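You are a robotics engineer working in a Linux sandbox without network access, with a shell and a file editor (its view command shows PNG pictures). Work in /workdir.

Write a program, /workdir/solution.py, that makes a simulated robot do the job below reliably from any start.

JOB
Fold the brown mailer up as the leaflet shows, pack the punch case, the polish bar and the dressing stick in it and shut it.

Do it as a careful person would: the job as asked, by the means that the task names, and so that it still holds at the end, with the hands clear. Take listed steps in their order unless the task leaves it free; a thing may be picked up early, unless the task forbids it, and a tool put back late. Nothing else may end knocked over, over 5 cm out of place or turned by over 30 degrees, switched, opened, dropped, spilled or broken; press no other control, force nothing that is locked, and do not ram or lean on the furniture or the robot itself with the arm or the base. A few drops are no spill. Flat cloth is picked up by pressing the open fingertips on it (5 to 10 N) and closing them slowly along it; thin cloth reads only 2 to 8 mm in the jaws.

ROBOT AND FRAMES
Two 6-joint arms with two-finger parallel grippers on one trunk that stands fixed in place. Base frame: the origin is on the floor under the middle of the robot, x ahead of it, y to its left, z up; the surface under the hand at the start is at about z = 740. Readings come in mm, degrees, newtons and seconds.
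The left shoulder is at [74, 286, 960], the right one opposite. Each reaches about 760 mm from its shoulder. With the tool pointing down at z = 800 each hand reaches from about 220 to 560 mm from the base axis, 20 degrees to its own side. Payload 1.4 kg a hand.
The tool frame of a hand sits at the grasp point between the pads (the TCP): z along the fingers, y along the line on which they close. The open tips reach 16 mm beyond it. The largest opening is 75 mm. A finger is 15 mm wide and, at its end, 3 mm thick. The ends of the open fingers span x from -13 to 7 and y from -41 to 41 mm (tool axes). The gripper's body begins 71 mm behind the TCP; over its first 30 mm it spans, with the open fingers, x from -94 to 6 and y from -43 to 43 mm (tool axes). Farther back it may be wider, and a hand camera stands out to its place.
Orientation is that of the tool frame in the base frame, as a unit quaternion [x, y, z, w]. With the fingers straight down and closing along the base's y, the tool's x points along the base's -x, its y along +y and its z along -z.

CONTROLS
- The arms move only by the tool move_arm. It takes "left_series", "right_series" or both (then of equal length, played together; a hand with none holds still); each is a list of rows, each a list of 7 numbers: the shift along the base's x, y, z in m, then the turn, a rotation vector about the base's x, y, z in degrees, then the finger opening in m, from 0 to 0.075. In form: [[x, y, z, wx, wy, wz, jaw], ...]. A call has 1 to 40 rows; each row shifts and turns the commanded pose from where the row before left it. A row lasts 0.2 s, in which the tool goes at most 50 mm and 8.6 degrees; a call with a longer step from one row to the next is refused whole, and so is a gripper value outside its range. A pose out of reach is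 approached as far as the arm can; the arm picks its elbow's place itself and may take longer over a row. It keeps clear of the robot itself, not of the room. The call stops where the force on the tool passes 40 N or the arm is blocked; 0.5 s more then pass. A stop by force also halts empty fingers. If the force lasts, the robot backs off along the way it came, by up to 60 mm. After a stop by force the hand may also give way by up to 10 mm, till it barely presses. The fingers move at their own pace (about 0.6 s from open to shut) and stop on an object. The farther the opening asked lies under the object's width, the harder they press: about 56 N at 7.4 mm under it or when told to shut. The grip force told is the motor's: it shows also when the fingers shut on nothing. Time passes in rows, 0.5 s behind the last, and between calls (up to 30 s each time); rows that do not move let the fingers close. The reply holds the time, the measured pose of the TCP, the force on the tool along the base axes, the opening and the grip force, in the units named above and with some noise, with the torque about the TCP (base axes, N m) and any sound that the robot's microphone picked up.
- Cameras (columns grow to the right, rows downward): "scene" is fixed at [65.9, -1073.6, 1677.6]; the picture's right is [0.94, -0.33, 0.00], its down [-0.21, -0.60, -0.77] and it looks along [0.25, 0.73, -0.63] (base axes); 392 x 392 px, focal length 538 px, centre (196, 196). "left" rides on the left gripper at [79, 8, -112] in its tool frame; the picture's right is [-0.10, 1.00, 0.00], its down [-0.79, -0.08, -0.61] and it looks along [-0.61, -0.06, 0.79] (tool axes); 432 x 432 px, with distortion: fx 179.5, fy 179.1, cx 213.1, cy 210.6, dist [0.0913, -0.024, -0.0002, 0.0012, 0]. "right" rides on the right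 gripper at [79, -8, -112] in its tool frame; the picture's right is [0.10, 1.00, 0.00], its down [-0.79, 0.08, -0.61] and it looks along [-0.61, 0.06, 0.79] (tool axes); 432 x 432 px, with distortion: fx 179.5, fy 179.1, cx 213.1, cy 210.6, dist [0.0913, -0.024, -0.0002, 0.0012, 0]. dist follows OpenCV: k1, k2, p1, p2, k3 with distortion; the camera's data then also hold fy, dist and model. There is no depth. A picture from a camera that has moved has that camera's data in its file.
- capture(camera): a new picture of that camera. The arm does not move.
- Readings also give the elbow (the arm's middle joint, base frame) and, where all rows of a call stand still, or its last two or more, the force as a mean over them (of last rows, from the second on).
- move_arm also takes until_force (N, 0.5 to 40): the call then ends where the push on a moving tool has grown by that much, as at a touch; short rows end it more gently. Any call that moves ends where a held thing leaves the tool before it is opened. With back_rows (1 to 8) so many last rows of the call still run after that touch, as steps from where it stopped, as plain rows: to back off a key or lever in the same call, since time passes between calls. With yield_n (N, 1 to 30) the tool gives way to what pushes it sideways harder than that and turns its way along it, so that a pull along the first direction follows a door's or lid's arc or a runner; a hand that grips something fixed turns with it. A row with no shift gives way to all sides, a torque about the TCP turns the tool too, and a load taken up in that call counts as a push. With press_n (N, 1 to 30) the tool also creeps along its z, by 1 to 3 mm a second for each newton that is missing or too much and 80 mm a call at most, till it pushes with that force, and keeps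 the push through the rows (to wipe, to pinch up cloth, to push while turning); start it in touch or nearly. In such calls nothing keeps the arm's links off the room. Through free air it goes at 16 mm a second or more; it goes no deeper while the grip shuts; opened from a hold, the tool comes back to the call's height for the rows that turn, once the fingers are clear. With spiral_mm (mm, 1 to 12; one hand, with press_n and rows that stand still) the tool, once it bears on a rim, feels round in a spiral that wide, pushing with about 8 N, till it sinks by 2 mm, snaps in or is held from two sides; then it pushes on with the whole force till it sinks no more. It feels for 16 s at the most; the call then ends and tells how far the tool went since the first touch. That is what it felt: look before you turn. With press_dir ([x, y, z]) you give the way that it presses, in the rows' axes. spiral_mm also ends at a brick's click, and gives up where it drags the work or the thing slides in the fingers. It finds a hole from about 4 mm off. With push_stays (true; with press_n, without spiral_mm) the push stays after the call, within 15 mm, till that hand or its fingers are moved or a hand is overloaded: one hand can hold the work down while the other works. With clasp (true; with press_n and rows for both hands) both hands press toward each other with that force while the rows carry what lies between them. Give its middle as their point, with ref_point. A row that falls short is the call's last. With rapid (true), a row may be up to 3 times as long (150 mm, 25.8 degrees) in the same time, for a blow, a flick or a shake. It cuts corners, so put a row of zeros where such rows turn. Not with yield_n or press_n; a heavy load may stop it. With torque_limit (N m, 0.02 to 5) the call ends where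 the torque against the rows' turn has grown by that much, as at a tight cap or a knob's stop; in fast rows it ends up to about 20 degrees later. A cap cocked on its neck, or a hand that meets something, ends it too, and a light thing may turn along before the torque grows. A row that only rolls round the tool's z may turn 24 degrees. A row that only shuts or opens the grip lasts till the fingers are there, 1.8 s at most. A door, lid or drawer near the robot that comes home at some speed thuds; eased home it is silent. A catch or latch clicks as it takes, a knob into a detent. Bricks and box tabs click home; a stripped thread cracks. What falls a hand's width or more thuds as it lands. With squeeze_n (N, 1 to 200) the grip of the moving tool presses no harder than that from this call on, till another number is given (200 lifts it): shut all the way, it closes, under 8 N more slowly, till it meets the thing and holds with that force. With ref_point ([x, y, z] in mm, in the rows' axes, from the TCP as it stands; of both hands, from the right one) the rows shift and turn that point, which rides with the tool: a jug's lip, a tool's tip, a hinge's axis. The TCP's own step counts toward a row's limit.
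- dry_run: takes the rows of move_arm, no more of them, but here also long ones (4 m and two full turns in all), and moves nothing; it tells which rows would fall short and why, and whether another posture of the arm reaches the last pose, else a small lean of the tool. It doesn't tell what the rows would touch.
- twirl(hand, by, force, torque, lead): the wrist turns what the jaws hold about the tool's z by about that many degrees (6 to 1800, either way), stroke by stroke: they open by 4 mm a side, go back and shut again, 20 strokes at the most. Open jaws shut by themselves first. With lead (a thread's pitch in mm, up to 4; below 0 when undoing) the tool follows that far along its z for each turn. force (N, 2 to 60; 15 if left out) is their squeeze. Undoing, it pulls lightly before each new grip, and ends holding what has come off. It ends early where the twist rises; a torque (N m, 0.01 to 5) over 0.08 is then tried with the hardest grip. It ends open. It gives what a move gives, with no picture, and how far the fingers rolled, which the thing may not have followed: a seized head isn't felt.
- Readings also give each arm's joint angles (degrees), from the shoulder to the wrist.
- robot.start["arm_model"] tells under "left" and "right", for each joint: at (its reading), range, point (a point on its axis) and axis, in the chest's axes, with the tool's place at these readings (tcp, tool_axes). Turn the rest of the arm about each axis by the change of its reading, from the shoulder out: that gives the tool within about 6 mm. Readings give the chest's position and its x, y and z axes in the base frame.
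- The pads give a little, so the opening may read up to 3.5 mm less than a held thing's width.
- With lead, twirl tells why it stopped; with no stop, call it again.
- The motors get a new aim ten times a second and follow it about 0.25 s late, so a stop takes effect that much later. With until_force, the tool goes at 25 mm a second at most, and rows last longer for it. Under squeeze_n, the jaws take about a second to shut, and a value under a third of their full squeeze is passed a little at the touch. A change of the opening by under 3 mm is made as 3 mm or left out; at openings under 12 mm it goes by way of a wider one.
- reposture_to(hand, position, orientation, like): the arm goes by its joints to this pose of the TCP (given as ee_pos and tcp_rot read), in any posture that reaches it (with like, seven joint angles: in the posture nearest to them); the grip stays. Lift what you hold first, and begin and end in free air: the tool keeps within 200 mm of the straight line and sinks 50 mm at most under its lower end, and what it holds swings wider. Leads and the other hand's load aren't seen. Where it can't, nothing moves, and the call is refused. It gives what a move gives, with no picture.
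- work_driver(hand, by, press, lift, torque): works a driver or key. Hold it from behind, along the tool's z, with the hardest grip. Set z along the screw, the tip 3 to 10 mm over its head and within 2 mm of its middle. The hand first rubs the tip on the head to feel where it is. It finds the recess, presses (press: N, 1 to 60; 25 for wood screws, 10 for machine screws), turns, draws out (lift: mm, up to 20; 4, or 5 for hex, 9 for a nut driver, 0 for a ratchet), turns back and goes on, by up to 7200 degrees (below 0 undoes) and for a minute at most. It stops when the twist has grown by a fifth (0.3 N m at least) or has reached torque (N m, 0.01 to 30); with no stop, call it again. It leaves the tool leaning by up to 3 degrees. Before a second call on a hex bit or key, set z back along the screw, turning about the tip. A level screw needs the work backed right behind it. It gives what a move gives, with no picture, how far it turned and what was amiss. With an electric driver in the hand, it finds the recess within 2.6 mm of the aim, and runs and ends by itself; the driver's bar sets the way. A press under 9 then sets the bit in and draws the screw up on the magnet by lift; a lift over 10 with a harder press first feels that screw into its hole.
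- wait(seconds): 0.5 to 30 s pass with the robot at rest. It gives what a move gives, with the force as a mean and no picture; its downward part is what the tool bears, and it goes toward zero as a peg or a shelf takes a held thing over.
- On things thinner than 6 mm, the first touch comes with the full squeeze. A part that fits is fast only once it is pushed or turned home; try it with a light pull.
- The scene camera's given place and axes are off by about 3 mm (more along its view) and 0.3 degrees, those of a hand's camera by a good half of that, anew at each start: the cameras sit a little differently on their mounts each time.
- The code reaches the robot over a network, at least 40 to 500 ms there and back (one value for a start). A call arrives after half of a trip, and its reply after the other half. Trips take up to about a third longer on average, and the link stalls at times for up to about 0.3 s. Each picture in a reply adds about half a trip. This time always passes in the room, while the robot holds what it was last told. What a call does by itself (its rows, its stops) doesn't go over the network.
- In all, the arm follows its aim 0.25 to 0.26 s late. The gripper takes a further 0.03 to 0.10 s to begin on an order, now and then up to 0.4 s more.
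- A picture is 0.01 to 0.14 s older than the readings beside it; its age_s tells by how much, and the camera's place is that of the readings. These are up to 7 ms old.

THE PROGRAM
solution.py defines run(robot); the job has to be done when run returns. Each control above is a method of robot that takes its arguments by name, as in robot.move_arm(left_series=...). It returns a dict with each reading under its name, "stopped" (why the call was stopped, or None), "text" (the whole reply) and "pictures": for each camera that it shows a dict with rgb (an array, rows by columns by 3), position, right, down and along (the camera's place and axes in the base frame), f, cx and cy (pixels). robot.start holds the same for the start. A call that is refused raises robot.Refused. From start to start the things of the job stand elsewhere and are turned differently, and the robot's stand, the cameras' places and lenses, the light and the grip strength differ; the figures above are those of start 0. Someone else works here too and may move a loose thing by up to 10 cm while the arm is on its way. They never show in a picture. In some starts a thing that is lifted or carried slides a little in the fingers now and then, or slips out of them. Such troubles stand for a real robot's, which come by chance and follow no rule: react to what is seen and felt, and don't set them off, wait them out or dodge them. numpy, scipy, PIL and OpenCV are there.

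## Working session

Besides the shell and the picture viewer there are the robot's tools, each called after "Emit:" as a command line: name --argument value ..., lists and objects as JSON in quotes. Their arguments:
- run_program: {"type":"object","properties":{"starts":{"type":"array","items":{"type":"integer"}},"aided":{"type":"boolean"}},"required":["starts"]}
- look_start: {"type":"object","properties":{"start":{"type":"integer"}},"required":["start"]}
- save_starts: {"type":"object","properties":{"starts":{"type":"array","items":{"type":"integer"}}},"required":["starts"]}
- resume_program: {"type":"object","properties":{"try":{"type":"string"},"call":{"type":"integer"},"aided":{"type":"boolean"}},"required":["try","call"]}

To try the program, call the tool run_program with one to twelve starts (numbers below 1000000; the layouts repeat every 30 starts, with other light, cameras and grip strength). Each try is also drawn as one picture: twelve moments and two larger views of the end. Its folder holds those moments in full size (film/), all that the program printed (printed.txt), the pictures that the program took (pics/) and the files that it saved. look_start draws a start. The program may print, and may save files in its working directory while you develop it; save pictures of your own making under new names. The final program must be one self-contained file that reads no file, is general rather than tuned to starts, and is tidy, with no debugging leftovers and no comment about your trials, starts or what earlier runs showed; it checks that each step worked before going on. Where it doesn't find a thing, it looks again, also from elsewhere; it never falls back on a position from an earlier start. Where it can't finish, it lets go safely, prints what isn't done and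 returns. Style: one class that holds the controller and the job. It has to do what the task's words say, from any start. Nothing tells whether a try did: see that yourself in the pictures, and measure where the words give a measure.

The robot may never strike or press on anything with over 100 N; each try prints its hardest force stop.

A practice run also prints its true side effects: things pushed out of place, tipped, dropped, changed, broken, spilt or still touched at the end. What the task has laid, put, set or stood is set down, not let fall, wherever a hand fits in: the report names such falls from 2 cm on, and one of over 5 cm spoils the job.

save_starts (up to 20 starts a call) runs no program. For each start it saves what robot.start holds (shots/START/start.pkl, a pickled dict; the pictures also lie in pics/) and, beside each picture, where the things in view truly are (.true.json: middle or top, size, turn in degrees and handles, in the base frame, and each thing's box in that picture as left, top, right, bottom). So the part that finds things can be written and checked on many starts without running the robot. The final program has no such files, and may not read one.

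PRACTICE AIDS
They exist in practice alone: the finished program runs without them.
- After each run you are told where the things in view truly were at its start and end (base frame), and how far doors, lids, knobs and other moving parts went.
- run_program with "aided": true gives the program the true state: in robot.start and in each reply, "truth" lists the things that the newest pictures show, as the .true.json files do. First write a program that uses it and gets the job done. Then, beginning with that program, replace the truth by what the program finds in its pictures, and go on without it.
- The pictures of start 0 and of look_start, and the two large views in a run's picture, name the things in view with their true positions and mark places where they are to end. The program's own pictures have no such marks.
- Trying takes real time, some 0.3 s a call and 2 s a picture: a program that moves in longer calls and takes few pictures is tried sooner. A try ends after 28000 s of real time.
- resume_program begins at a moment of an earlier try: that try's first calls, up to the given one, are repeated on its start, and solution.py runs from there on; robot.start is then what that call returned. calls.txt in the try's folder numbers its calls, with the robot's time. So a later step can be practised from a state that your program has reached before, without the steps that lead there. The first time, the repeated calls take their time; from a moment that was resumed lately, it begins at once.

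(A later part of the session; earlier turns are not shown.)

```bash
cd /workdir; cat src/c_arm.py src/d_eye.py
```

```text
class Packer:
    """Drives the two arms, keeps track of the mailer and the packs, and does the job."""

    def __init__(self, robot):
        self.robot, self.reading = robot, robot.start
        self.error = {side: np.zeros(len(ARM_ERROR)) for side in SIDES}
        self.aim, self.sent, self.trend, self.trim = {}, {}, {}, {}
        for side in SIDES:
            self.take_over(side)
        self.clicks, self.busy = 0, 1
        self.place, self.angles = np.array([340.0, 0.0, 0.0]), dict(FLAT)
        self.packs, self.packed, self.clicked, self.locked = {}, [], [], []
        self.lead, self.stations, self.floor = -1, {}, None
        self.tries = Counter()

    # ---------------------------------------------------------------------------------- controller

    def read_tool(self, side):
        return (np.array(self.reading[HAND[side] + "_ee_pos"]),
                Rotation.from_quat(self.reading[HAND[side] + "_tcp_rot"]).as_matrix())

    def opening(self, side):
        return self.reading[HAND[side] + "_gripper_width"]

    def joints(self, side):
        return joints_for(side, *self.read_tool(side)) - BACKLASH * self.trend[side]

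    def links(self, side):
        return self.joints(side) + sag(side, self.joints(side))

    def pose(self, side):
        return Pose(*true_tool(side, self.links(side), self.error[side]))

    def joints_to(self, side, pose):
        """What the joints read when the hand is truly at this pose."""
        error, foot = self.error[side], arm_foot(side)
        back = rot(-error[9:12])
        q = joints_for(side, foot + back @ (pose.tcp - error[6:9] - foot), back @ pose.axes) - error[:6]
        return q - sag(side, q)

    def take_over(self, side):
        """Goes on from where the hand is measured to be, as the robot does after a stop."""
        jaw = self.aim[side].jaw if side in self.aim else self.opening(side)
        self.trend[side], self.trim[side] = np.zeros(6), np.zeros(6)
        self.aim[side], self.sent[side] = self.pose(side)._replace(jaw=jaw), self.read_tool(side)

    def row_to(self, side, pose):
        """The next row.  It leads the soft joints by what friction and the load hold them back."""
        q = self.joints_to(side, pose)
        self.trend[side] = np.clip(self.trend[side] + 10 * (q - self.joints_to(side, self.aim[side])), -1, 1)
        points, axes, tcp, _ = arm_chain(side, q)
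        torque = np.cross(axes, (tcp - points) / 1000) @ pose.load[:3] + axes @ pose.load[3:]
        lead = STICTION * self.trend[side] + self.trim[side] + torque / STIFFNESS
        tcp, axes = tool_at(side, np.clip(q + lead, JOINT_LOW, JOINT_HIGH))
        shift, turn = tcp - self.sent[side][0], rot_vector(axes @ self.sent[side][1].T)
        self.aim[side], self.sent[side] = pose, (tcp, axes)
        return np.r_[shift / 1000, turn, np.clip(pose.jaw, 0, 75) / 1000]

    def play(self, steps, squeeze=None):
        """Runs each hand through its poses, one to a row.  Raises when the arm meets something hard."""
        options = {} if squeeze is None else {"squeeze_n": squeeze}
        done, count = 0, max(map(len, steps.values()))
        while done < count:
            series, marks = {side: [] for side in steps}, []
            while done < count and len(marks) < 32:
                rows = {side: self.row_to(side, poses[min(done, len(poses) - 1)]) for side, poses in steps.items()}
                parts = 1 + int(max(max(norm(row[:3]) / 0.048, norm(row[3:6]) / 8.4) for row in rows.values()))
                done += 1
                marks += [done] * parts
                for side, row in rows.items():
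                    series[side] += [[*(row[:6] / parts), row[6]]] * parts
            self.reading = self.robot.move_arm(
                **{HAND[side] + "_series": rows for side, rows in series.items()}, **options)
            text, stopped = self.reading["text"], self.reading["stopped"]
            self.clicks += "click" in text
            if stopped or "out of reach" in text:
                for side in SIDES:
                    if side in steps or f"({HAND[side]} hand)" in text:
                        self.take_over(side)
                row = re.search(r"stopped in row (\d+).*left the tool", text)
                if stopped and not row:
                    raise RuntimeError(f"the arm was stopped: {stopped}")
                if row:
                    done = marks[min(int(row[1]), len(marks)) - 1]

    def move(self, side, *path, other=(), speed=35, rows=None, hold=0, squeeze=None):
        """Moves a hand (and the other one with it) in straight lines, at speed mm a row or in rows rows each."""
        steps, self.busy = {}, side
        for hand, poses in ((side, path), (-side, other)):
            start = self.aim[hand]
            for end in poses:
                shift, turn = end.tcp - start.tcp, rot_vector(end.axes @ start.axes.T)
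                load, jaw = end.load - start.load, start.jaw if end.jaw is None else end.jaw
                count = rows or int(np.ceil(max(1, norm(shift) / speed, norm(turn) / 7 + norm(load[:3]) / 5)))
                steps.setdefault(hand, []).extend(
                    Pose(start.tcp + u * shift, rot(u * turn) @ start.axes, jaw, start.load + u * load)
                    for u in np.linspace(0, 1, count + 1)[1:])
                start = steps[hand][-1]
        self.play({hand: poses + poses[-1:] * hold for hand, poses in steps.items()}, squeeze)

    def travel(self, side, *path, other=(), hold=0):
        """Moves through free air, joint by joint."""
        steps = {}
        for hand, poses in ((side, path), (-side, other)):
            start = self.aim[hand]
            for end in poses:
                self.trim[hand] = np.zeros(6)
                q0, q1 = joints_for(hand, *start[:2]), joints_for(hand, *end[:2])
                count = 1 + int(max(abs(q1 - q0).max() / 7, norm(end.tcp - start.tcp) / 35))
                jaw = start.jaw if end.jaw is None else end.jaw
                steps.setdefault(hand, []).extend(
                    Pose(*tool_at(hand, q), jaw) for q in np.linspace(q0, q1, count + 1)[1:])
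                start = steps[hand][-1]
        self.play({hand: poses + poses[-1:] * hold for hand, poses in steps.items()})

    def settle(self, side):
        """Corrects, in free air, what the hand is off its aim, coming up to it anew each time."""
        aim = self.aim[side]
        for _ in range(3):
            if norm(self.pose(side).tcp - aim.tcp) > 1.5:
                self.trim[side] += 0.7 * (self.joints_to(side, aim) - self.joints(side))
                self.move(side, *[drawn_back(aim, distance) for distance in (6, 6, 3, 0)], rows=1, hold=1)

    def grip(self, side, jaw, squeeze=200, hold=3):
        self.move(side, self.aim[side]._replace(jaw=jaw), hold=hold, squeeze=squeeze)

    # -------------------------------------------------------------------------------------- seeing

    def shoot(self, side):
        picture = self.robot.capture(camera=HAND[side])["pictures"][HAND[side]]
        tcp, axes = self.read_tool(side)
        return Shot(side, self.links(side), picture, axes.T @ (picture["position"] - tcp),
                    axes.T @ np.column_stack([picture["right"], picture["down"], picture["along"]]))

    def view(self, shot):
        return make_view(shot.picture, *true_camera(shot, self.error[shot.side]))

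    def lookout(self, side):
        """Where a hand waits, with the mailer in its camera's view."""
        return posture(side, *LOOKOUTS[-1], 75)

    def withdraw(self):
        """Both hands to their lookouts.  One that ends far off was commanded elsewhere than was thought."""
        self.travel(1, self.lookout(1), other=[self.lookout(-1)], hold=1)
        for side in SIDES:
            if norm(self.read_tool(side)[0] - self.sent[side][0]) > 14:
                self.sent[side] = tool_at(side, self.joints(side) + STICTION * self.trend[side])
                self.travel(side, self.lookout(side), hold=1)

    def shots_from(self, postures):
        shots = []
        for spec in postures:
            self.travel(1, posture(1, *spec, 75), other=[posture(-1, *spec, 75)], hold=2)
            shots += [self.shoot(side) for side in SIDES]
        if postures[-1] != LOOKOUTS[-1]:
            self.withdraw()
        return shots

    def calibrate(self, shots):
        """Finds the flat blank and the arms' errors.  Tells whether the pictures agree on them."""
        self.place = max((search_place([self.view(shot)], (340, 0, 0), FLAT, 200, 50) for shot in shots[:2]),
                         key=lambda found: found[1])[0]
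        for reach in (60, 0):
            sightings = []
            for shot in shots:
                view = self.view(shot)
                taken = search_place([view], self.place, FLAT, reach, 12)[0] if reach else self.place
                view, information, agreeing = fit_camera(view, taken)
                if agreeing > 40:
                    sightings.append((shot, view, information, taken))
            if len(sightings) < len(shots) / 2:
                return False
            self.error, self.place, misses = fit_arms(sightings, self.error, self.place)
        return np.sum(misses < 6) > 0.7 * len(shots)

    def look(self, before, troubled=False):
        """Finds out what has come of a step: the angles it was to give, those before it, or others."""
        fixed = [(part, side) for part in LOCKED for side in self.locked]
        changed = [name for name in CREASES if self.angles[name] != before[name]]
        guesses = [self.angles] + [before] * any(abs(self.angles[name] - before[name]) > 20 for name in changed)
        changed += [wall for wall in ("front", "back") if before[wall] > 5]
        views = []
        for postures in (LOOKOUTS, SEARCH):
            views = [self.view(shot) for shot in self.shots_from(postures)][::-1] + views
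            unsure = [name for name in CREASES if name not in fixed and (troubled or name in changed)]
            _, place, angles = max((track_mailer(views, self.place, guess, unsure, fixed) for guess in guesses),
                                   key=lambda found: found[0])
            if outline_found(views, place, angles) > 0.45:
                self.place, self.angles = place, angles
                return
            troubled = True
        raise RuntimeError("the mailer is not to be seen")

    def side_of(self, name):
        return 1 if self.packs[name][1] > self.place[1] else -1

    def leaning_toward(self, side, point):
        """How the hand is turned to work at a point of the table: along the arm, and away from the mailer."""
        out = point - arm_foot(side)[:2]
        aside = np.interp(side * (point[1] - self.place[1]), (180, 280), (35, 0)) * bool(self.locked)
        return rz(bearing(*out)) @ ry(-np.interp(norm(out), (170, 300, 500, 625), (-20, 0, 15, 42))) @ rx(-side * aside)

    def sees_pack(self, name, side, pose):
        self.travel(side, pose, other=[self.lookout(-side)], hold=2)
        score, place = find_pack(self.view(self.shoot(side)), name, self.floor)
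        if score > 0.7:
            self.packs[name] = np.array(place)
        return score > 0.7

    def look_for(self, name):
        """Finds a pack from above its last known place.  If it is not there, first from farther off."""
        def seen_from_above():
            side, point = self.side_of(name), self.packs[name][:2]
            point = point + 35 * unit(point - arm_foot(side)[:2])
            return self.sees_pack(name, side, drawn_back(hand_pose((*point, TABLE), self.leaning_toward(side, point), 75), 130))

        if not seen_from_above():
            sides = self.side_of(name), -self.side_of(name)
            if not any(self.sees_pack(name, side, posture(side, *spec, 75)) for side in sides for spec in SEARCH):
                raise RuntimeError(f"the {name} is not to be seen")
            seen_from_above()

    def sees_inside(self, side, name, level):
        """Whether this pack's colour shows inside the box."""
        view, (turn, origin) = self.view(self.shoot(side)), mailer_frame(self.place)
        grid = np.stack(np.meshgrid(np.arange(-54, 55, 3), np.arange(-84, 85, 3), [level + PACKS[name][2]]), -1)
        return 9 * sample(paint(view, name), project(view, grid[:, :, 0] @ turn.T + origin)).sum() > 300
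```

```bash
cd /workdir; cat src/e_fold.py
```

```text
    # ---------------------------------------------------------------------------- holds on the card

    def at(self, point, turn=EYE, jaw=None, spot=TIP, force=ZERO, moment=ZERO):
        """Like hand_pose, in the mailer frame."""
        frame, origin = mailer_frame(self.place)
        return hand_pose(origin + frame @ point, frame @ turn, jaw, spot, frame @ force, frame @ moment)

    def tip(self, side):
        """Where a hand's fingertips are in the mailer frame."""
        (frame, origin), pose = mailer_frame(self.place), self.pose(side)
        return (pose.tcp + pose.axes @ TIP - origin) @ frame

    def on_panel(self, name, angles, point, depth=HALF):
        """Where a point of the flat blank is at these crease angles, and its panel's axes (mailer frame)."""
        turn, shift = (part[NUMBER[name]] for part in panel_frames(ZERO, {**self.angles, **angles}))
        return turn @ (*point, depth) + shift - TABLE * UP, turn

    def face_grip(self, side, name, angles, point, azimuth, jaw=None, force=ZERO, through=None, moment=ZERO):
        """The jaws on both faces of a panel, the hand lying in its plane toward azimuth."""
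        tip, turn = self.on_panel(name, angles, point)
        z, y = -rz(azimuth)[:, 0], -side * UP
        lever = ZERO if through is None else through - tip
        axes = turn @ np.column_stack([np.cross(y, z), y, z])
        return self.at(tip, axes @ DOWN, jaw, TIP, force, moment + np.cross(lever, force) / 1000)

    def poke(self, name, angles, point, turn, force=0.0, down=0.0):
        """The shut fingertips against a panel's outer face, pushing to fold it."""
        tip, axes = self.on_panel(name, angles, point, 0)
        inward, tool = axes[:, 2], turn @ DOWN
        tip = tip - inward * (8 * abs(tool[:, 0] @ inward) + 3 * abs(tool[:, 1] @ inward))
        return self.at(tip, turn, 0, TIP, force * (inward - down * UP))

    def hold_down(self, side, point, turn, force, way=UP, spot=CORNER):
        """Sets the shut fingertips down along way and keeps them pressing.  Returns the way back."""
        def above(distance, press=0):
            return self.at(point + distance * way, turn, 0, spot, -press * UP)

        clear = min(115, 190 - 1.7 * point[2])
        self.travel(side, above(clear))
        self.move(side, above(8), speed=20)
        self.settle(side)
        self.move(side, above(0), above(0, force), speed=4, hold=1)
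        return above(0), above(clear)

    def hold_bottom(self, side, force):
        """Holds the mailer by its bottom, reaching in under the standing lid."""
        turn = ry(-23) @ rx(-4 * side)
        return self.hold_down(side, np.array([-12, 37 * side, 2]), turn, force, turn[:, 2])

    def pinch(self, side, hinge, azimuth, length, top, tilt=0, inset=3):
        """Tips up a flat panel between one fingertip on its crease and one at its edge.

        Only friction holds the first fingertip, so it presses hard and the hand draws toward the crease.
        Returns the pose as a function of height, lean and opening, and whether the panel came along.
        """
        inward, shut = rz(azimuth)[:, 0], length - inset - 1.5
        point, wide = np.array([*hinge, 0]) - inset * inward, min(75, shut + 8)

        def pose(height, lean, jaw=None, span=wide, press=0, draw=0, lift=0):
            back = tilt + max(0, tilt) * max(0, lean - 10) / 25
            turn = rz(azimuth) @ ry(lean) @ rx(side * back) @ rz(90 * side)
            spot = ({1: 7, 0: -1, -1: -9}[np.sign(tilt)], -side * span / 2, 16)
            return self.at(point + height * UP, turn, jaw, spot, draw * inward - press * UP,
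                           np.cross(turn[:, 1] * side * span, lift * UP) / 1000)

        def pinching(lean):
            return pose(0, lean, shut - 17, shut, np.interp(lean, (15, 45), (22, 15)),
                        np.interp(lean, (15, 35), (4.5, 0)), np.interp(lean, (0, 7), (0, 2.5)))

        self.move(side, pose(30, -2.2, wide))
        self.move(side, pose(8, -2.2), speed=15)
        self.settle(side)
        self.move(side, pose(0, -2.2), pose(0, -2.2, None, wide, 22), speed=4, hold=1)
        self.move(side, *map(pinching, [-2.2] * 4 + [*sweep(-2.2, 1, 0.5), 2, 4, 7]), rows=1, squeeze=12)
        self.move(side, *map(pinching, sweep(7, top, 5)))
        return pose, self.reading[HAND[side] + "_gripper_force"] > 4

    # ------------------------------------------------------------------------------------- folding

    def slide_to(self, goal):
        """Slides the flat blank to a place with a fingertip on each side wall."""
        start, press = self.place.copy(), 7

        def pose(side, place, height=2, down=0.0, pull=ZERO):
            near = min(start[0] - side * 210 * sin(start[2]), goal[0] - side * 210 * sin(goal[2]))
            frame, origin = mailer_frame(place)
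            return hand_pose(origin + frame @ (np.clip(270 - near, -15, 45), 210 * side, height),
                             rx(-8 * side) @ rz(-45 * side), 0, TIP, pull - down * UP)

        def both(*stages, **options):
            self.move(1, *[pose(1, *stage) for stage in stages],
                      other=[pose(-1, *stage) for stage in stages], **options)

        def lag(side):
            here = self.pose(side)
            return (pose(side, goal).tcp + pose(side, goal).axes @ TIP - here.tcp - here.axes @ TIP) * (1, 1, 0)

        self.travel(1, pose(1, start, 110), other=[pose(-1, start, 110)])
        both((start, 14))
        both((start,), (start, 2, press), rows=3)
        pulls = {side: 0.55 * press * unit(lag(side)) * min(1, norm(lag(side)) / 6) for side in SIDES}
        ways = [0, *sweep(0, 1, 10 / max(norm(lag(side)) for side in SIDES))]
        for _ in range(4):
            paths = {side: [pose(side, start + way * (goal - start), 2, press, pulls[side]) for way in ways]
                     for side in SIDES}
            self.move(1, *paths[1], other=paths[-1], rows=1, hold=2)
            if max(norm(lag(side)) for side in SIDES) < 3:
                break
            pulls, ways = {side: pulls[side] + 0.13 * lag(side) for side in SIDES}, [1]
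        both((goal, 2, press / 2), (goal,), (goal, 14), rows=2)
        both((goal, 110))
        self.place = np.array(goal, float)

    def carry_to(self, goal):
        """Takes the blank to a place by its standing front wall."""
        side = self.lead

        def pose(wall, jaw=None, out=0):
            return self.face_grip(-side, "front", {"front": wall}, (-104 - out, 40 * side), 180, jaw)

        self.travel(side, pose(self.angles["front"], 50, 75))
        self.move(side, pose(self.angles["front"]), speed=20)
        self.grip(side, 0, hold=4)
        if self.opening(side) > 1:
            self.place = np.array(goal, float)
            self.move(side, pose(88), speed=12, hold=1)
            self.angles["front"] = 84
        self.grip(side, 30, hold=2)
        self.move(side, pose(88, None, 75))

    def crease_front(self):
        """Tips the front wall up far enough for a fingertip to get behind its edge."""
        side = self.lead
        self.travel(side, self.at((-97, 68 * side, 110), rz(90 * side), 75))
        pose, _ = self.pinch(side, (-59, 68 * side), 0, 72.5, 38)
        self.move(side, pose(3, 38, 75), hold=2, squeeze=200)
        self.move(side, pose(15, 27), pose(26, 5), pose(100, 0))
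        self.angles["front"] = 13

    def raise_front(self):
        """Hooks the front wall up and presses it far over, so that it springs back to upright."""
        side, start, top = self.lead, self.angles["front"], 156

        def pose(angle, radius, depth=0.0, jaw=28.0, inward=0.0, onward=0.0, down=0.0, clear=0.0):
            out, over = -ry(angle)[:, 0], ry(angle)[:, 2]
            point = np.array([-59, 68 * side, HALF]) + radius * out - (HALF + clear) * over
            return self.at(point, rz(90 * side), jaw, (-1, side * jaw / 2, 16 - depth),
                           onward * over - inward * out - down * UP)

        def hook(angle, radius=72.5, share=1.0, clear=0.0):
            return pose(angle, radius, np.interp(angle, (60, 85), (9, 14)), np.interp(angle, (60, 85), (75, 28)),
                        share * np.interp(angle, (40, 80), (4, 0)), share * wall_moment(angle) / 0.0725, 0, clear)

        start = min(start, 80)
        before = hook(start, 80, 0, 8 * sin(start))
        self.travel(side, lifted(before, 90), other=[self.at((20, -110 * side, 130), rx(25 * side), 0)])
        self.move(side, lifted(before, 12))
        release = self.hold_down(-side, np.array([28, 5 * side, 2]), rx(38 * side), 20)
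        self.settle(side)
        self.move(side, before, speed=5)
        self.move(side, pose(start, 72.5, 9, before.jaw, 4 * (start < 60)), speed=4, hold=1)
        self.move(side, *[hook(angle) for angle in sweep(start, 85, 5)])
        self.move(side, *[pose(angle, 59, onward=wall_moment(angle) / 0.059) for angle in sweep(85, 135, 6)])
        self.move(side, pose(137, 59, onward=1, down=7), rows=3)
        self.move(-side, *release)
        self.move(side, pose(146, 59, onward=1, down=13), pose(top, 59, onward=1, down=21), rows=4, hold=2)
        self.move(side, *[pose(angle, 59, down=(angle - 83) / 10) for angle in (top, 148, 140, 132, 125)])
        self.move(side, *[pose(angle, 59) for angle in (110, 95, 85)], pose(85, 130), speed=30)
        self.angles.update({"front": 83, ("front ear", 1): -8, ("front ear", -1): -8})

    def raise_back(self):
        """One hand tips the back wall up, the other takes it by an ear and turns it far over."""
        side, top = self.lead, 153
        start = self.angles["back"] if self.angles["back"] > 40 else 58
        ear = ("back ear", -side)

        def hold(angle, jaw=None, out=0, moment=0.0, down=0.0):
            bend = np.interp(angle, (58, 80, 105, 135, 145, 155), (5, 0, 0, -9, -19, -42))
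            couple = moment / 0.118
            through = np.array([59 * (down - couple) / (down + couple + 1e-9), -95 * side, 0])
            return self.face_grip(-side, ear, {"back": angle, ear: bend}, (112 + 0.44 * out, -side * (131 + 0.9 * out)),
                                  -63 * side, jaw, -(couple + down) * UP, through)

        def turning(angle):
            binding = np.interp(angle, (137, 143, 155), (0, 0.25, 0.5))
            return hold(angle, None, 0, wall_moment(angle) + binding, np.interp(angle, (135, 145), (2, 5)))

        pinched = None
        if self.angles["back"] <= 40:
            self.travel(side, self.at((-20, 117 * side, 140), EYE, 75), self.at((90, 117 * side, 90), rz(-90 * side)))
            pinched, held = self.pinch(side, (59, 117 * side), 180, 69.5, start + 1, -3, 6)
            if not held:
                self.move(side, pinched(3, start, 75), hold=2, squeeze=200)
                self.move(side, pinched(30, 0), pinched(100, 0))
                self.angles["back"] += 6
                return
            self.angles["back"] = start
        self.travel(-side, hold(start, 36, 32))
        self.move(-side, hold(start), speed=20)
        self.grip(-side, 0)
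        held = self.opening(-side) > 1
        if pinched:
            self.move(side, pinched(3, start, 75), other=[turning(start)], hold=2)
            self.move(side, pinched(25, start - 5), self.at((20, 215 * side, 130), rx(-25 * side) @ rz(-90 * side), 0))
        if held:
            self.move(-side, *map(turning, [*sweep(start, 135, 5), *sweep(135, top, 1.5)]), hold=2)
            self.move(-side, *[hold(angle, down=np.interp(angle, (85, 148), (0, 4)))
                               for angle in (top, *sweep(top, 86, 10))], hold=1)
            self.angles["back"] = 83
        self.grip(-side, 36, hold=2)
        self.move(-side, hold(86 if held else start, None, 32))

    def fold_ears(self, side):
        """Pushes the ears of one side far in, so that they come to rest square to their walls."""
        release = self.hold_bottom(-side, 15)
        for wall in ("back", "front"):
            if self.angles[wall + " ear", side] < EAR_IN:
                self.fold_ear(side, wall)
        self.travel(side, self.lookout(side))
        self.move(-side, *release)

    def fold_ear(self, side, wall):
        name, (end, top) = (wall + " ear", side), {"back": (1, 166), "front": (-1, 155)}[wall]
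        start, standing = self.angles[name] - 40, min(self.angles[wall], 84)
        stages, *leans = np.array(EAR_LEANS[wall]).T

        def pose(angle, height, force=0.0):
            back, out, yaw = (np.interp(angle, stages, lean) for lean in leans)
            return self.poke(name, {wall: standing, name: angle}, (end * (59 + height), 142 * side),
                             ry(-back) @ rx(-side * out) @ rz(side * yaw), force, 0.6 * (angle > 55))

        def push(angle):
            return 0.032 * (0.4 * max(angle, 0) + 8) * (angle > -5)

        self.travel(side, drawn_back(pose(start, 24), 100))
        self.move(side, pose(start, 24), speed=20)
        self.move(side, *[pose(angle, np.interp(angle, (55, top), (24, 13)), push(angle))
                          for angle in [*sweep(start, 130, 6), *sweep(130, top, 4)]], hold=2)
        self.move(side, *[pose(angle, np.interp(angle, (95, top), (9, 13)), push(top) * (angle - 85) / (top - 85))
                          for angle in sweep(top, 95, 7.5)], pose(72, 10), drawn_back(pose(72, 10), 100))
        self.angles[name] = 85

    def ear_grip(self, side, wall, angle, jaw=None, down=0):
        end = 1 if wall == "back" else -1
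        point = np.array([59 * end, 96 * side, HALF]) + ry(-end * (angle - 78)) @ (-25 * end, 0, 47)
        turn = ry(-29 - end * (4 + 0.6 * (angle - 78)))
        return self.at(point, turn, jaw, TIP, -down * UP, np.array([0, -0.015 * end * down, 0]))

    def take_ear(self, side, wall):
        """Takes a standing wall by its ear, or by the side wall round it."""
        self.travel(side, drawn_back(self.ear_grip(side, wall, self.angles[wall], 40), 60))
        self.move(side, self.ear_grip(side, wall, self.angles[wall]), speed=20)
        self.grip(side, 0, 12, 4)

    def set_wall(self, side, wall, angle):
        """Turns a wall that is held by its ear, and holds the mailer down by it."""
        self.move(side, self.ear_grip(side, wall, angle, None, 4), rows=5, hold=1, squeeze=12)
        self.grip(side, 0, hold=1)

    def leave_ear(self, side):
        self.grip(side, 40, hold=3)
        self.move(side, drawn_back(self.aim[side], 60))

    def stand_wall(self, side, wall):
        self.take_ear(side, wall)
        self.set_wall(side, wall, 94)
        self.angles[wall] = 82
        self.leave_ear(side)

    def on_side(self, side, outer, top, inner, radius):
        """A point on the face of the inner wall that lay on the table, and that face's inward normal."""
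        angles = {("outer", side): outer, ("top", side): top, ("inner", side): inner}
        point, axes = self.on_panel(("inner", side), angles, (8, (178.2 + radius) * side), 0)
        return point, axes[:, 2]

    def inner_finger(self, side, point, tilt, jaw, force=ZERO, lean=33):
        turn = rz(side * 15 * min(1, tilt / 30) * (lean - 10) / 23) @ ry(-lean) @ rx(-side * tilt)
        return self.at(point, turn, jaw, (4 * (lean > 12), -side * jaw / 2, 16), force)

    def astride(self, side, top, inner, radius):
        """One finger behind the standing outer wall, the other on the inner wall."""
        point, inward = self.on_side(side, 88, top, inner, radius)
        wide = 101 - side * point[1]
        high = np.clip(point[2] - 35, 0, np.sqrt(max(75 ** 2 - wide ** 2, 0)))
        push = 2 * (inward[2] - side * inward[1])
        return self.inner_finger(side, point, bearing(wide, high), np.hypot(wide, high), push * UP)

    def lift_side(self, side):
        """Gets the fingertips under a side wall's edge, raises it and opens the jaws over its top.

        The back wall leans open till then, or the foot of its ear would jam the side wall.
        """
        def pose(stage, radius, lean=33, clear=4, jaw=0):
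            point, inward = self.on_side(side, *stage, radius)
            return self.inner_finger(side, point - clear * inward, 50, jaw, inward, lean)

        stages = [(3, 2, 18), (15, 5, 20), (30, 7, 22), (45, 8, 22), (65, 8, 22), (80, 8, 22)]
        self.move(side, self.inner_finger(side, (8, 262 * side, 7), 50, 0, lean=10), speed=20)
        self.move(side, self.inner_finger(side, (8, 235 * side, 6), 50, 0, lean=10), speed=8)
        self.move(side, *map(pose, stages, np.linspace(52, 44, 6), np.linspace(10, 33, 6)), speed=12)
        self.angles.update({("outer", side): 88, ("top", side): 30, ("inner", side): 30})
        if not self.locked:
            self.set_wall(-side, "back", 94)
        self.move(side, pose(stages[-1], 44, clear=2, jaw=75), hold=2)
        self.move(side, *[self.astride(side, *stage) for stage in ((30, 25, 44), (55, 28, 46), (75, 30, 48), (90, 35, 51))],
                  rows=3, squeeze=200)

    def push_side(self, side):
        """Raises a side wall that was rolled before and has sprung open."""
        def pose(outer):
            tilt = min(115 - outer, 72)
            point = self.on_panel(("outer", side), {("outer", side): outer}, (8, 153 * side), 0)[0]
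            return self.inner_finger(side, point + 75 * rx(-side * tilt) @ (0, -side, 0), tilt, 75)

        start = self.angles["outer", side] - 14
        self.move(side, drawn_back(pose(start), 50))
        self.move(side, *map(pose, [start, *sweep(start, 88, 10)]), speed=12, squeeze=200)

    def roll_side(self, side):
        """Raises a side wall, rolls its inner half in over the ears and presses the tabs home."""
        sprung = self.angles["outer", side] > 30 and self.angles["top", side] + self.angles["inner", side] > 70
        if self.angles["outer", side] + self.angles["top", side] + self.angles["inner", side] < 11:
            self.crease_side(side)
        self.travel(side, self.inner_finger(side, (8, 270 * side, 60 + 60 * sprung), 50, 75 * sprung, lean=10))
        self.take_ear(-side, "back")
        self.set_wall(-side, "back", 87 if self.locked else 94 if sprung else 78)
        clicks, self.angles["back"] = self.clicks, 86
        (self.push_side if sprung else self.lift_side)(side)
        self.angles.update({(part, side): angle for part, angle in LOCKED.items()}, front=87, back=87)
        closing = [(95, 48, 54), (95, 60, 56), (95, 72, 58), (92, 84, 58), (90, 90, 58)]
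        self.move(side, *[self.astride(side, *stage) for stage in closing], rows=3)
        for jaw in (9.7, 9.2, 10.2):
            self.grip(side, 0)
            if self.opening(side) > 5:
                self.press_tabs(side, jaw)
            if self.clicks > clicks:
                self.clicked.append(side)
                self.grip(side, 30, hold=2)
                break
        else:
            opening = [(90, 90, 58), (60, 100, 50), (55, 70, 46), (45, 50, 44)]
            self.move(side, *[self.astride(side, *stage) for stage in opening], rows=3, squeeze=200)
            self.grip(side, 75, hold=1)
            self.angles.update({("outer", side): 48, ("top", side): 48, ("inner", side): 59})
        self.move(side, drawn_back(self.aim[side], 100), speed=20)
        self.leave_ear(-side)

    def crease_side(self, side):
        """Tips the inner half of a side wall up far enough for the fingertips to get under it."""
        self.travel(side, self.at((-42, 215 * side, 120), ry(-8), 75))
        for _ in range(3):
            pose, held = self.pinch(side, (-42, 178.2 * side), -90 * side, 71.1, 39, 8)
            self.move(side, pose(3, 38, 75), hold=2, squeeze=200)
            self.move(side, pose(16, 27), pose(50, 0))
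            if held:
                self.angles["inner", side] = 13
                return
        raise RuntimeError("the side wall slips out of the pinch")

    def press_tabs(self, side, jaw):
        """With the jaws loosely astride the double wall, bears on its top with the palm."""
        def pose(height, palm=0):
            turn = ry(-34)
            moment = np.cross(turn @ DOWN @ (7, 0, -87), -palm * UP) / 1000
            return self.at((10, 95 * side, height), turn, None, TIP, -palm * UP, moment)

        self.move(side, pose(17)._replace(jaw=14), hold=2)
        self.move(side, pose(13, 3)._replace(jaw=jaw), rows=3, hold=1)
        for palm in (10, 16, 21, 25):
            self.move(side, pose(max(7, self.tip(side)[2] - 4), palm), rows=3, hold=1)
            if self.reading[HAND[side] + "_force"][2] > 28:
                break
        self.move(side, pose(12, 2), rows=3)

    # ------------------------------------------------------------------------------------ shutting

    def tuck_grip(self, side, bend=0.0, jaw=None, out=0, moment=0.0):
        point = np.array([287 + out * cos(55), side * (62 + out * sin(55))])
        return self.face_grip(side, "tuck", {"tuck": bend}, point, 55 * side, jaw, moment=np.array([0, -moment, 0]))

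    def take_tuck(self, side):
        bend = self.angles["tuck"]
        self.travel(side, self.tuck_grip(side, bend, 40, 70))
        self.move(side, self.tuck_grip(side, bend, None, 15))
        self.settle(side)
        self.move(side, self.tuck_grip(side, bend), speed=10)
        self.grip(side, 0, hold=4)
        if self.opening(side) < 1:
            raise RuntimeError("the tuck flap is not in the jaws")

    def leave_tuck(self, side):
        self.grip(side, 30, hold=2)
        self.move(side, self.tuck_grip(side, self.angles["tuck"], None, 70))

    def fold_wing(self, side):
        """Pushes a wing of the lid far in while the other hand holds the lid by its tuck flap."""
        name, top = ("wing", side), 160
        start = self.angles[name] - 16

        def pose(angle, force=0.0):
            back = np.interp(angle, (-15, 30, 90, 162), (-8, 3, 18, 42))
            return self.poke(name, {name: angle}, (198, 137.3 * side), ry(-back) @ rx(-45 * side) @ rz(65 * side), force)

        def push(angle):
            return 0.05 * (0.4 * max(angle, 0) + 8) * (angle > -5)

        self.take_tuck(-side)
        self.travel(side, drawn_back(pose(start), 60))
        self.move(side, pose(start), speed=20)
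        self.move(side, *[pose(angle, push(angle)) for angle in [*sweep(start, 130, 8), *sweep(130, top, 3)]], hold=2)
        self.move(side, *[pose(angle, push(top) * max(0, angle - 88) / (top - 88)) for angle in sweep(top, 75, 12.5)],
                  drawn_back(pose(75), 60))
        self.angles[name] = 95
        self.leave_tuck(-side)

    def hold_wall(self, side):
        """Holds the box by the top of a side wall, clear of the lid's way."""
        return self.hold_down(side, np.array([-10, 96 * side, 77]), rx(-45 * side), 12, unit(np.array([0, 0.6 * side, 1])), TIP)

    def bend_tuck(self):
        side = -1
        release = self.hold_wall(-side)
        self.take_tuck(side)
        self.move(side, *[self.tuck_grip(side, bend, moment=0.22 * min(1, bend / 14))
                          for bend in sweep(self.angles["tuck"], 80, 9)], hold=1)
        self.move(side, *[self.tuck_grip(side, bend, moment=tuck_moment(bend)) for bend in (70, 55, 42)])
        self.angles["tuck"] = 41
        self.leave_tuck(side)
        self.move(-side, *release)

    def shut_lid(self):
        """Takes lid and tuck flap in the fork of the jaws, leads the flap in and presses the lid down."""
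        side, on_lid, on_tuck = -1, 42, 48
        hinge = np.array([59, -25, HALF]) + 72.7 * ry(-self.angles["back"])[:, 0]

        def way(angle):
            return np.array([-sin(angle), 0, cos(angle)])

        def touches(lid, tuck):
            fold = hinge + 115 * way(lid)
            return (fold - on_lid * way(lid) + HALF * way(lid - 90),
                    fold + on_tuck * way(lid + tuck) + HALF * way(lid + tuck - 90))

        def by_tuck(lid, tuck, lean, clear=0):
            across = 1000 * tuck_moment(tuck) / on_tuck
            along = (1000 * lid_moment(lid) - across * (on_tuck + 115 * cos(tuck))) / (115 * sin(tuck))
            point = touches(lid, tuck)[1] + (clear + 0.1 * max(0, 20 - lid)) * way(lid + tuck - 90)
            return self.at(point, ry(-lean) @ rx(max(0, 20 - 0.7 * lid)) @ rz(90), 75, (-1, 37.5, 16),
                           across * way(lid + tuck + 90) + along * way(lid + tuck))

        def by_both(lid, tuck, narrower):
            back, front = touches(lid, tuck)
            middle, span = (back + front) / 2, back - front
            out = unit(middle - hinge)
            force = np.cross(out, (0, 1, 0)) * 1000 * lid_moment(lid) / norm(middle - hinge) - 4 * out
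            return self.at(middle, ry(-bearing(span[0], span[2])) @ rz(90), norm(span) - narrower, TIP, force)

        def by_lid(lid, lean, force, jaw=75, clear=0):
            return self.at(touches(lid, 90)[0] + clear * way(lid - 90), ry(-lean) @ rz(90), jaw,
                           (-1, -jaw / 2, 16), force * way(lid + 90))

        release = self.hold_wall(-side)
        self.travel(side, self.at((-20, -140, 260), ry(-20) @ rx(25) @ rz(50), 75), by_tuck(0, 40, 18, 30))
        self.move(side, by_tuck(0, 40, 18, 2), speed=10)
        self.move(side, by_tuck(7, 50, 15), by_tuck(14, 59, 10), by_tuck(26, 64, 2), by_tuck(33, 74, -4), rows=3)
        self.angles.update(lid=40, tuck=100)
        self.move(side, by_both(36, 85, 0), by_both(40, 100, 2), by_both(44, 114, 6), rows=3, hold=2, squeeze=10)
        self.angles.update(lid=60, tuck=110)
        self.move(side, by_both(52, 114, 6), by_both(58, 114, 6), by_both(63, 114, 6), rows=3)
        self.move(side, by_lid(66, 20, 3, 58), by_lid(72, 4, 4, 60), rows=3, squeeze=200)
        self.angles.update(lid=90, tuck=90)
        self.move(side, by_lid(80, -2, 5, 60), by_lid(88, -6, 7, 60), by_lid(90, -6, 12, 60), rows=3, hold=2)
        self.move(side, by_lid(90, -6, 0, 60), by_lid(90, -6, 0, 60, 70), rows=3)
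        self.move(-side, *release)
```

```bash
cd /workdir; cat src/f_pack.py src/g_job.py
```

```text
    # ------------------------------------------------------------------------------------- packing

    def needed_floor(self):
        """The cells that the mailer and the hands at work on it will sweep."""
        if self.locked:
            return abs(CELLS[..., 1] - self.place[1]) < 170
        stops = [self.place, *self.stations.values()]
        middle = [name for name in PANELS if name == "base" or name[0] in ("outer", "top", "inner")]
        outlines = [outline for start, end, names in zip(stops, stops[1:], (PANELS, PANELS, middle))
                    for u in np.linspace(0, 1, 8) for outline in footprint(start + u * (end - start), names)]
        beside = np.array([(-60, -315), (-60, 315), (75, 315), (75, -315)]) + stops[-1][:2]
        return on_map([*outlines, beside], 10) | (abs(CELLS[..., 1] - stops[-1][1]) < 170)

    def spot_for(self, name, packs):
        """The nearest place in easy reach and out of the way that a pack can be slid to, and how dear that is."""
        here, side = packs[name], self.side_of(name)
        others = [pack_outline(other, place) for other, place in packs.items() if other != name]
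        shape = np.uint8(on_map([pack_outline(name, np.array([*CELLS[15, 15, :2], here[2]]))])[:31, :31])
        mailer = footprint(self.place, ["base"] if self.locked else PANELS)
        passable = cv2.erode(np.float32(self.floor & ~on_map(others + mailer)), shape)
        free = cv2.erode(np.uint8(self.floor & ~self.needed_floor() & ~on_map(others, 22)), shape) > 0
        reach = norm((CELLS - arm_foot(side))[..., :2])
        spots = CELLS[free & (reach > 245) & (reach < 480) & (CELLS[..., 1] * side > 225)][:, :2]
        if not len(spots):
            return here, 1e4
        ways = here[:2] + np.linspace(0, 1, 30)[:, None] * (spots[:, None] - here[:2])
        blocked = 1 - sample(passable, (ways - CELLS[0, 0, :2])[..., ::-1] / CELL).mean(1)
        costs = norm(spots - here[:2]) * (1 + 10 * blocked)
        return np.r_[spots[costs.argmin()], here[2]], costs.min()

    def pack_in_the_way(self):
        """The pack that is best slid aside first, and where to; None when the blank has room."""
        plans = []
        for order in permutations(self.packs):
            packs, total = dict(self.packs), 0
            for name in order:
                packs[name], cost = self.spot_for(name, packs)
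                total += cost
            plans.append((total, [(name, packs[name]) for name in order
                                  if norm(packs[name] - self.packs[name]) > 16 and self.tries["slide the " + name] < 3]))
        return next(iter(min(plans, key=lambda plan: plan[0])[1]), None)

    def slide_pack(self, name, spot):
        """Slides a pack over the table with a fingertip on it, a little behind its middle lest it tip."""
        side, way, top = self.side_of(name), unit(spot[:2] - self.packs[name][:2]), PACKS[name][2]
        start, end = self.packs[name][:2] - 4 * way, spot[:2] - 4 * way

        def pose(point, height, press=0.0, pull=0.0):
            turn = self.leaning_toward(side, point)
            corner = np.clip(-1 + 100 * turn[2, 0], -9, 7)
            return hand_pose((*point, TABLE + height), turn, 0, (corner, 0, 16), np.r_[pull * way, -press])

        self.travel(side, drawn_back(pose(start, top), 70))
        self.move(side, pose(start, top + 10))
        self.settle(side)
        self.move(side, pose(start, top), pose(start, top, 5), pose(start, top, 5, 2), rows=3)
        for share in sweep(0, 1, 50 / norm(end - start)):
            point = start + share * (end - start)
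            self.move(side, pose(point, top, 5, 2), speed=12)
            if self.pose(side).tcp[2] < self.aim[side].tcp[2] - 10:
                break
        self.move(side, pose(point, top), pose(point, top + 15), drawn_back(pose(point, top), 70))
        self.packs[name] = np.r_[point, spot[2]]
        self.look_for(name)

    def pick(self, name):
        """Grips a pack across its width and lifts it.  Tells whether it is held."""
        side, (x, y, yaw), width = self.side_of(name), self.packs[name], PACKS[name][1]
        out = np.array([x, y, 960]) - arm_foot(side)
        along = bearing(*out[:2]) - 12 * side
        turn = rz((yaw - along + 90) % 180 - 90 + along)

        def pose(height, jaw=None):
            nearer = unit(out) * np.interp(norm(out), (400, 495), (0, 0.8)) * max(0, height - 25)
            return hand_pose(np.array([x, y, TABLE + height]) - nearer, turn, jaw, ON_PACK)

        self.travel(side, pose(80, width + 26))
        self.move(side, pose(25))
        self.settle(side)
        self.move(side, pose(3), speed=12, hold=1)
        self.grip(side, 0, 20, 5)
        if not self.holds(side, name):
            self.grip(side, width + 26)
        self.move(side, pose(18), pose(110), speed=25, hold=1)
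        return self.holds(side, name)

    def holds(self, side, name):
        return abs(self.opening(side) - PACKS[name][1]) < 4

    def pack(self, name):
        """Lays a pack in the box, on those before it, where the hand has room beside the lid."""
        self.look_for(name)
        spot = self.spot_for(name, self.packs)[0]
        if norm(spot - self.packs[name]) > 16:
            self.slide_pack(name, spot)
        side, width, lean = self.side_of(name), PACKS[name][1], 13
        level = 2 * HALF + sum(PACKS[other][2] for other in self.packed)

        def pose(above, jaw=None):
            turn = ry(-lean) @ rz(-90 * side)
            return drawn_back(self.at((12, 0, level + 3 + width / 2 * sin(lean)), turn, jaw, ON_PACK), above)

        way_in = [self.at((-30, 280 * side, 130), ry(-lean) @ rz(-50 * side), None, ON_PACK),
                  self.at((-50, 160 * side, 120), ry(-lean) @ rz(-70 * side), None, ON_PACK), pose(115 - level)]
        if not self.pick(name):
            return
        self.travel(side, *way_in)
        if self.holds(side, name):
            self.move(side, pose(12), speed=25)
            self.settle(side)
            self.move(side, pose(-1), speed=5, hold=2)
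            self.grip(side, width + 10, hold=4)
            self.move(side, pose(110 - level), speed=25, hold=1)
        if self.sees_inside(side, name, level):
            self.packed.append(name)
            del self.packs[name]
        self.travel(side, self.at((-40, 160 * side, 140), ry(-lean) @ rz(-60 * side)))

    # ------------------------------------------------------------------------------------- the job

    def get_ready(self):
        """Finds the blank, the arms' errors, the free table and the packs, and chooses where to work."""
        for _ in range(3):
            shots = self.shots_from(SURVEY)
            if self.calibrate(shots):
                break
        else:
            raise RuntimeError("the flat mailer is not to be seen")
        views = [self.view(shot) for shot in shots]
        self.floor = map_floor(views, self.place)
        for name in PACKS:
            score, self.packs[name] = max(find_pack(view, name, self.floor) for view in views)
            self.packs[name] = np.array(self.packs[name] if score > 0.6 else self.place)
            self.look_for(name)
        ahead = CELLS[:, 0, 0][self.floor[:, abs(CELLS[0, :, 1]) < 150].mean(1) > 0.6]
        edge, end = ahead[0], ahead[np.argmax(np.diff(ahead, append=9999) > 30)]
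        taken = CELLS[0, :, 1][self.floor[abs(CELLS[:, 0, 0] - 395) < 70].mean(0) < 0.7]
        middle = max(0, taken[taken < 0].max(initial=-600) + 340) + min(0, taken[taken > 0].min(initial=600) - 320)
        self.lead = side = 1 if self.place[1] - 3 * self.place[2] + 10 * middle > 0 else -1
        swing = np.interp(end, (640, 690), (32, 22))
        self.stations = {"front": np.array([max(min(385, end - 340 + swing), edge + 135), 40 * side, -swing * side]),
                         "back": np.array([max(min(355, end - 322), edge + 70), 45 * side, -4 * side]),
                         "sides": np.array([390, middle, 0])}

    def at_station(self, station, what, action):
        """The step itself if the blank lies where it is done, else the slide that takes it there."""
        off = self.place - self.stations[station]
        if norm(off[:2]) < 16 and abs(off[2]) < 4.5:
            return what, action
        shift = self.carry_to if self.angles["front"] > WALL_UP else self.slide_to
        return f"take the blank to where I {what}", lambda: shift(self.stations[station])

    def note_locks(self):
        """A side wall is locked when it stays up by itself, and has clicked or been pressed twice."""
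        for side in SIDES:
            pressed = side in self.clicked or self.tries[f"roll the {HAND[side]} wall in"] > 1
            if pressed and side not in self.locked and self.angles["outer", side] > 80:
                self.locked.append(side)
                self.angles.update({(part, side): angle for part, angle in LOCKED.items()})

    def next_step(self):
        """The first step of the leaflet that is not done as things stand: its name and how it is done."""
        angles = self.angles
        if not self.locked and angles["front"] < WALL_UP:
            if angles["front"] >= 6:
                return self.at_station("front", "raise the front wall", self.raise_front)
            if aside := self.pack_in_the_way():
                return "slide the " + aside[0], lambda: self.slide_pack(*aside)
            return self.at_station("front", "crease the front wall", self.crease_front)
        if not self.locked and angles["back"] < WALL_UP:
            return self.at_station("back", "raise the back wall", self.raise_back)
        loose = [side for side in SIDES if side not in self.locked]
        for side in loose:
            if min(angles["front ear", side], angles["back ear", side]) < EAR_IN:
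                return self.at_station("sides", f"fold the {HAND[side]} ears in", lambda: self.fold_ears(side))
        if loose:
            side, rolling = loose[-1], f"roll the {HAND[loose[-1]]} wall in"
            if not self.locked and angles["front"] < 82 and self.tries["stand the front wall up"] <= self.tries[rolling]:
                return "stand the front wall up", lambda: self.stand_wall(-side, "front")
            return self.at_station("sides", rolling, lambda: self.roll_side(side))
        for name in PACKS:
            if name not in self.packed:
                return self.at_station("sides", "pack the " + name, lambda: self.pack(name))
        if angles["lid"] > LID_SHUT:
            return None
        for side in SIDES:
            if angles["wing", side] < WING_IN:
                return self.at_station("sides", f"bend the {HAND[side]} wing", lambda: self.fold_wing(side))
        if angles["tuck"] < 28:
            return self.at_station("sides", "bend the tuck flap", self.bend_tuck)
        return "shut the lid", self.shut_lid

    def let_go(self):
        """Takes the load off both hands, opens them and draws them clear, the one that holds the mailer last."""
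        for side in (self.busy, -self.busy):
            self.take_over(side)
            here = self.aim[side]
            if here.tcp[2] < TABLE + 170 or self.opening(side) > 1:
                self.grip(side, min(75, self.opening(side) + 25))
                self.move(side, drawn_back(self.aim[side], 90), speed=20)

    def work(self):
        """Does step after step, each time the first that the pictures show as not done."""
        self.get_ready()
        while step := self.next_step():
            (what, action), before, troubled = step, dict(self.angles), False
            self.tries[what] += 1
            if self.tries[what] > 5:
                raise RuntimeError(f"I cannot {what}")
            try:
                action()
            except (RuntimeError, self.robot.Refused) as trouble:
                print(f"Trouble as I {what}: {trouble}")
                troubled = True
                self.let_go()
            self.withdraw()
            self.look(before, troubled)
            self.note_locks()

    def undone(self):
        jobs = ["fold the mailer up"] * (len(self.locked) < 2)
        jobs += [f"pack the {name}" for name in PACKS if name not in self.packed]
        return ", ".join(jobs + ["shut the mailer"])

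    def run(self):
        try:
            self.work()
            print("The mailer is folded up, packed and shut.")
        except (RuntimeError, self.robot.Refused) as trouble:
            print(f"I stop because {trouble}. Not done: {self.undone()}.")
            with suppress(RuntimeError, self.robot.Refused):
                self.let_go()
                self.withdraw()


def run(robot):
    Packer(robot).run()
```

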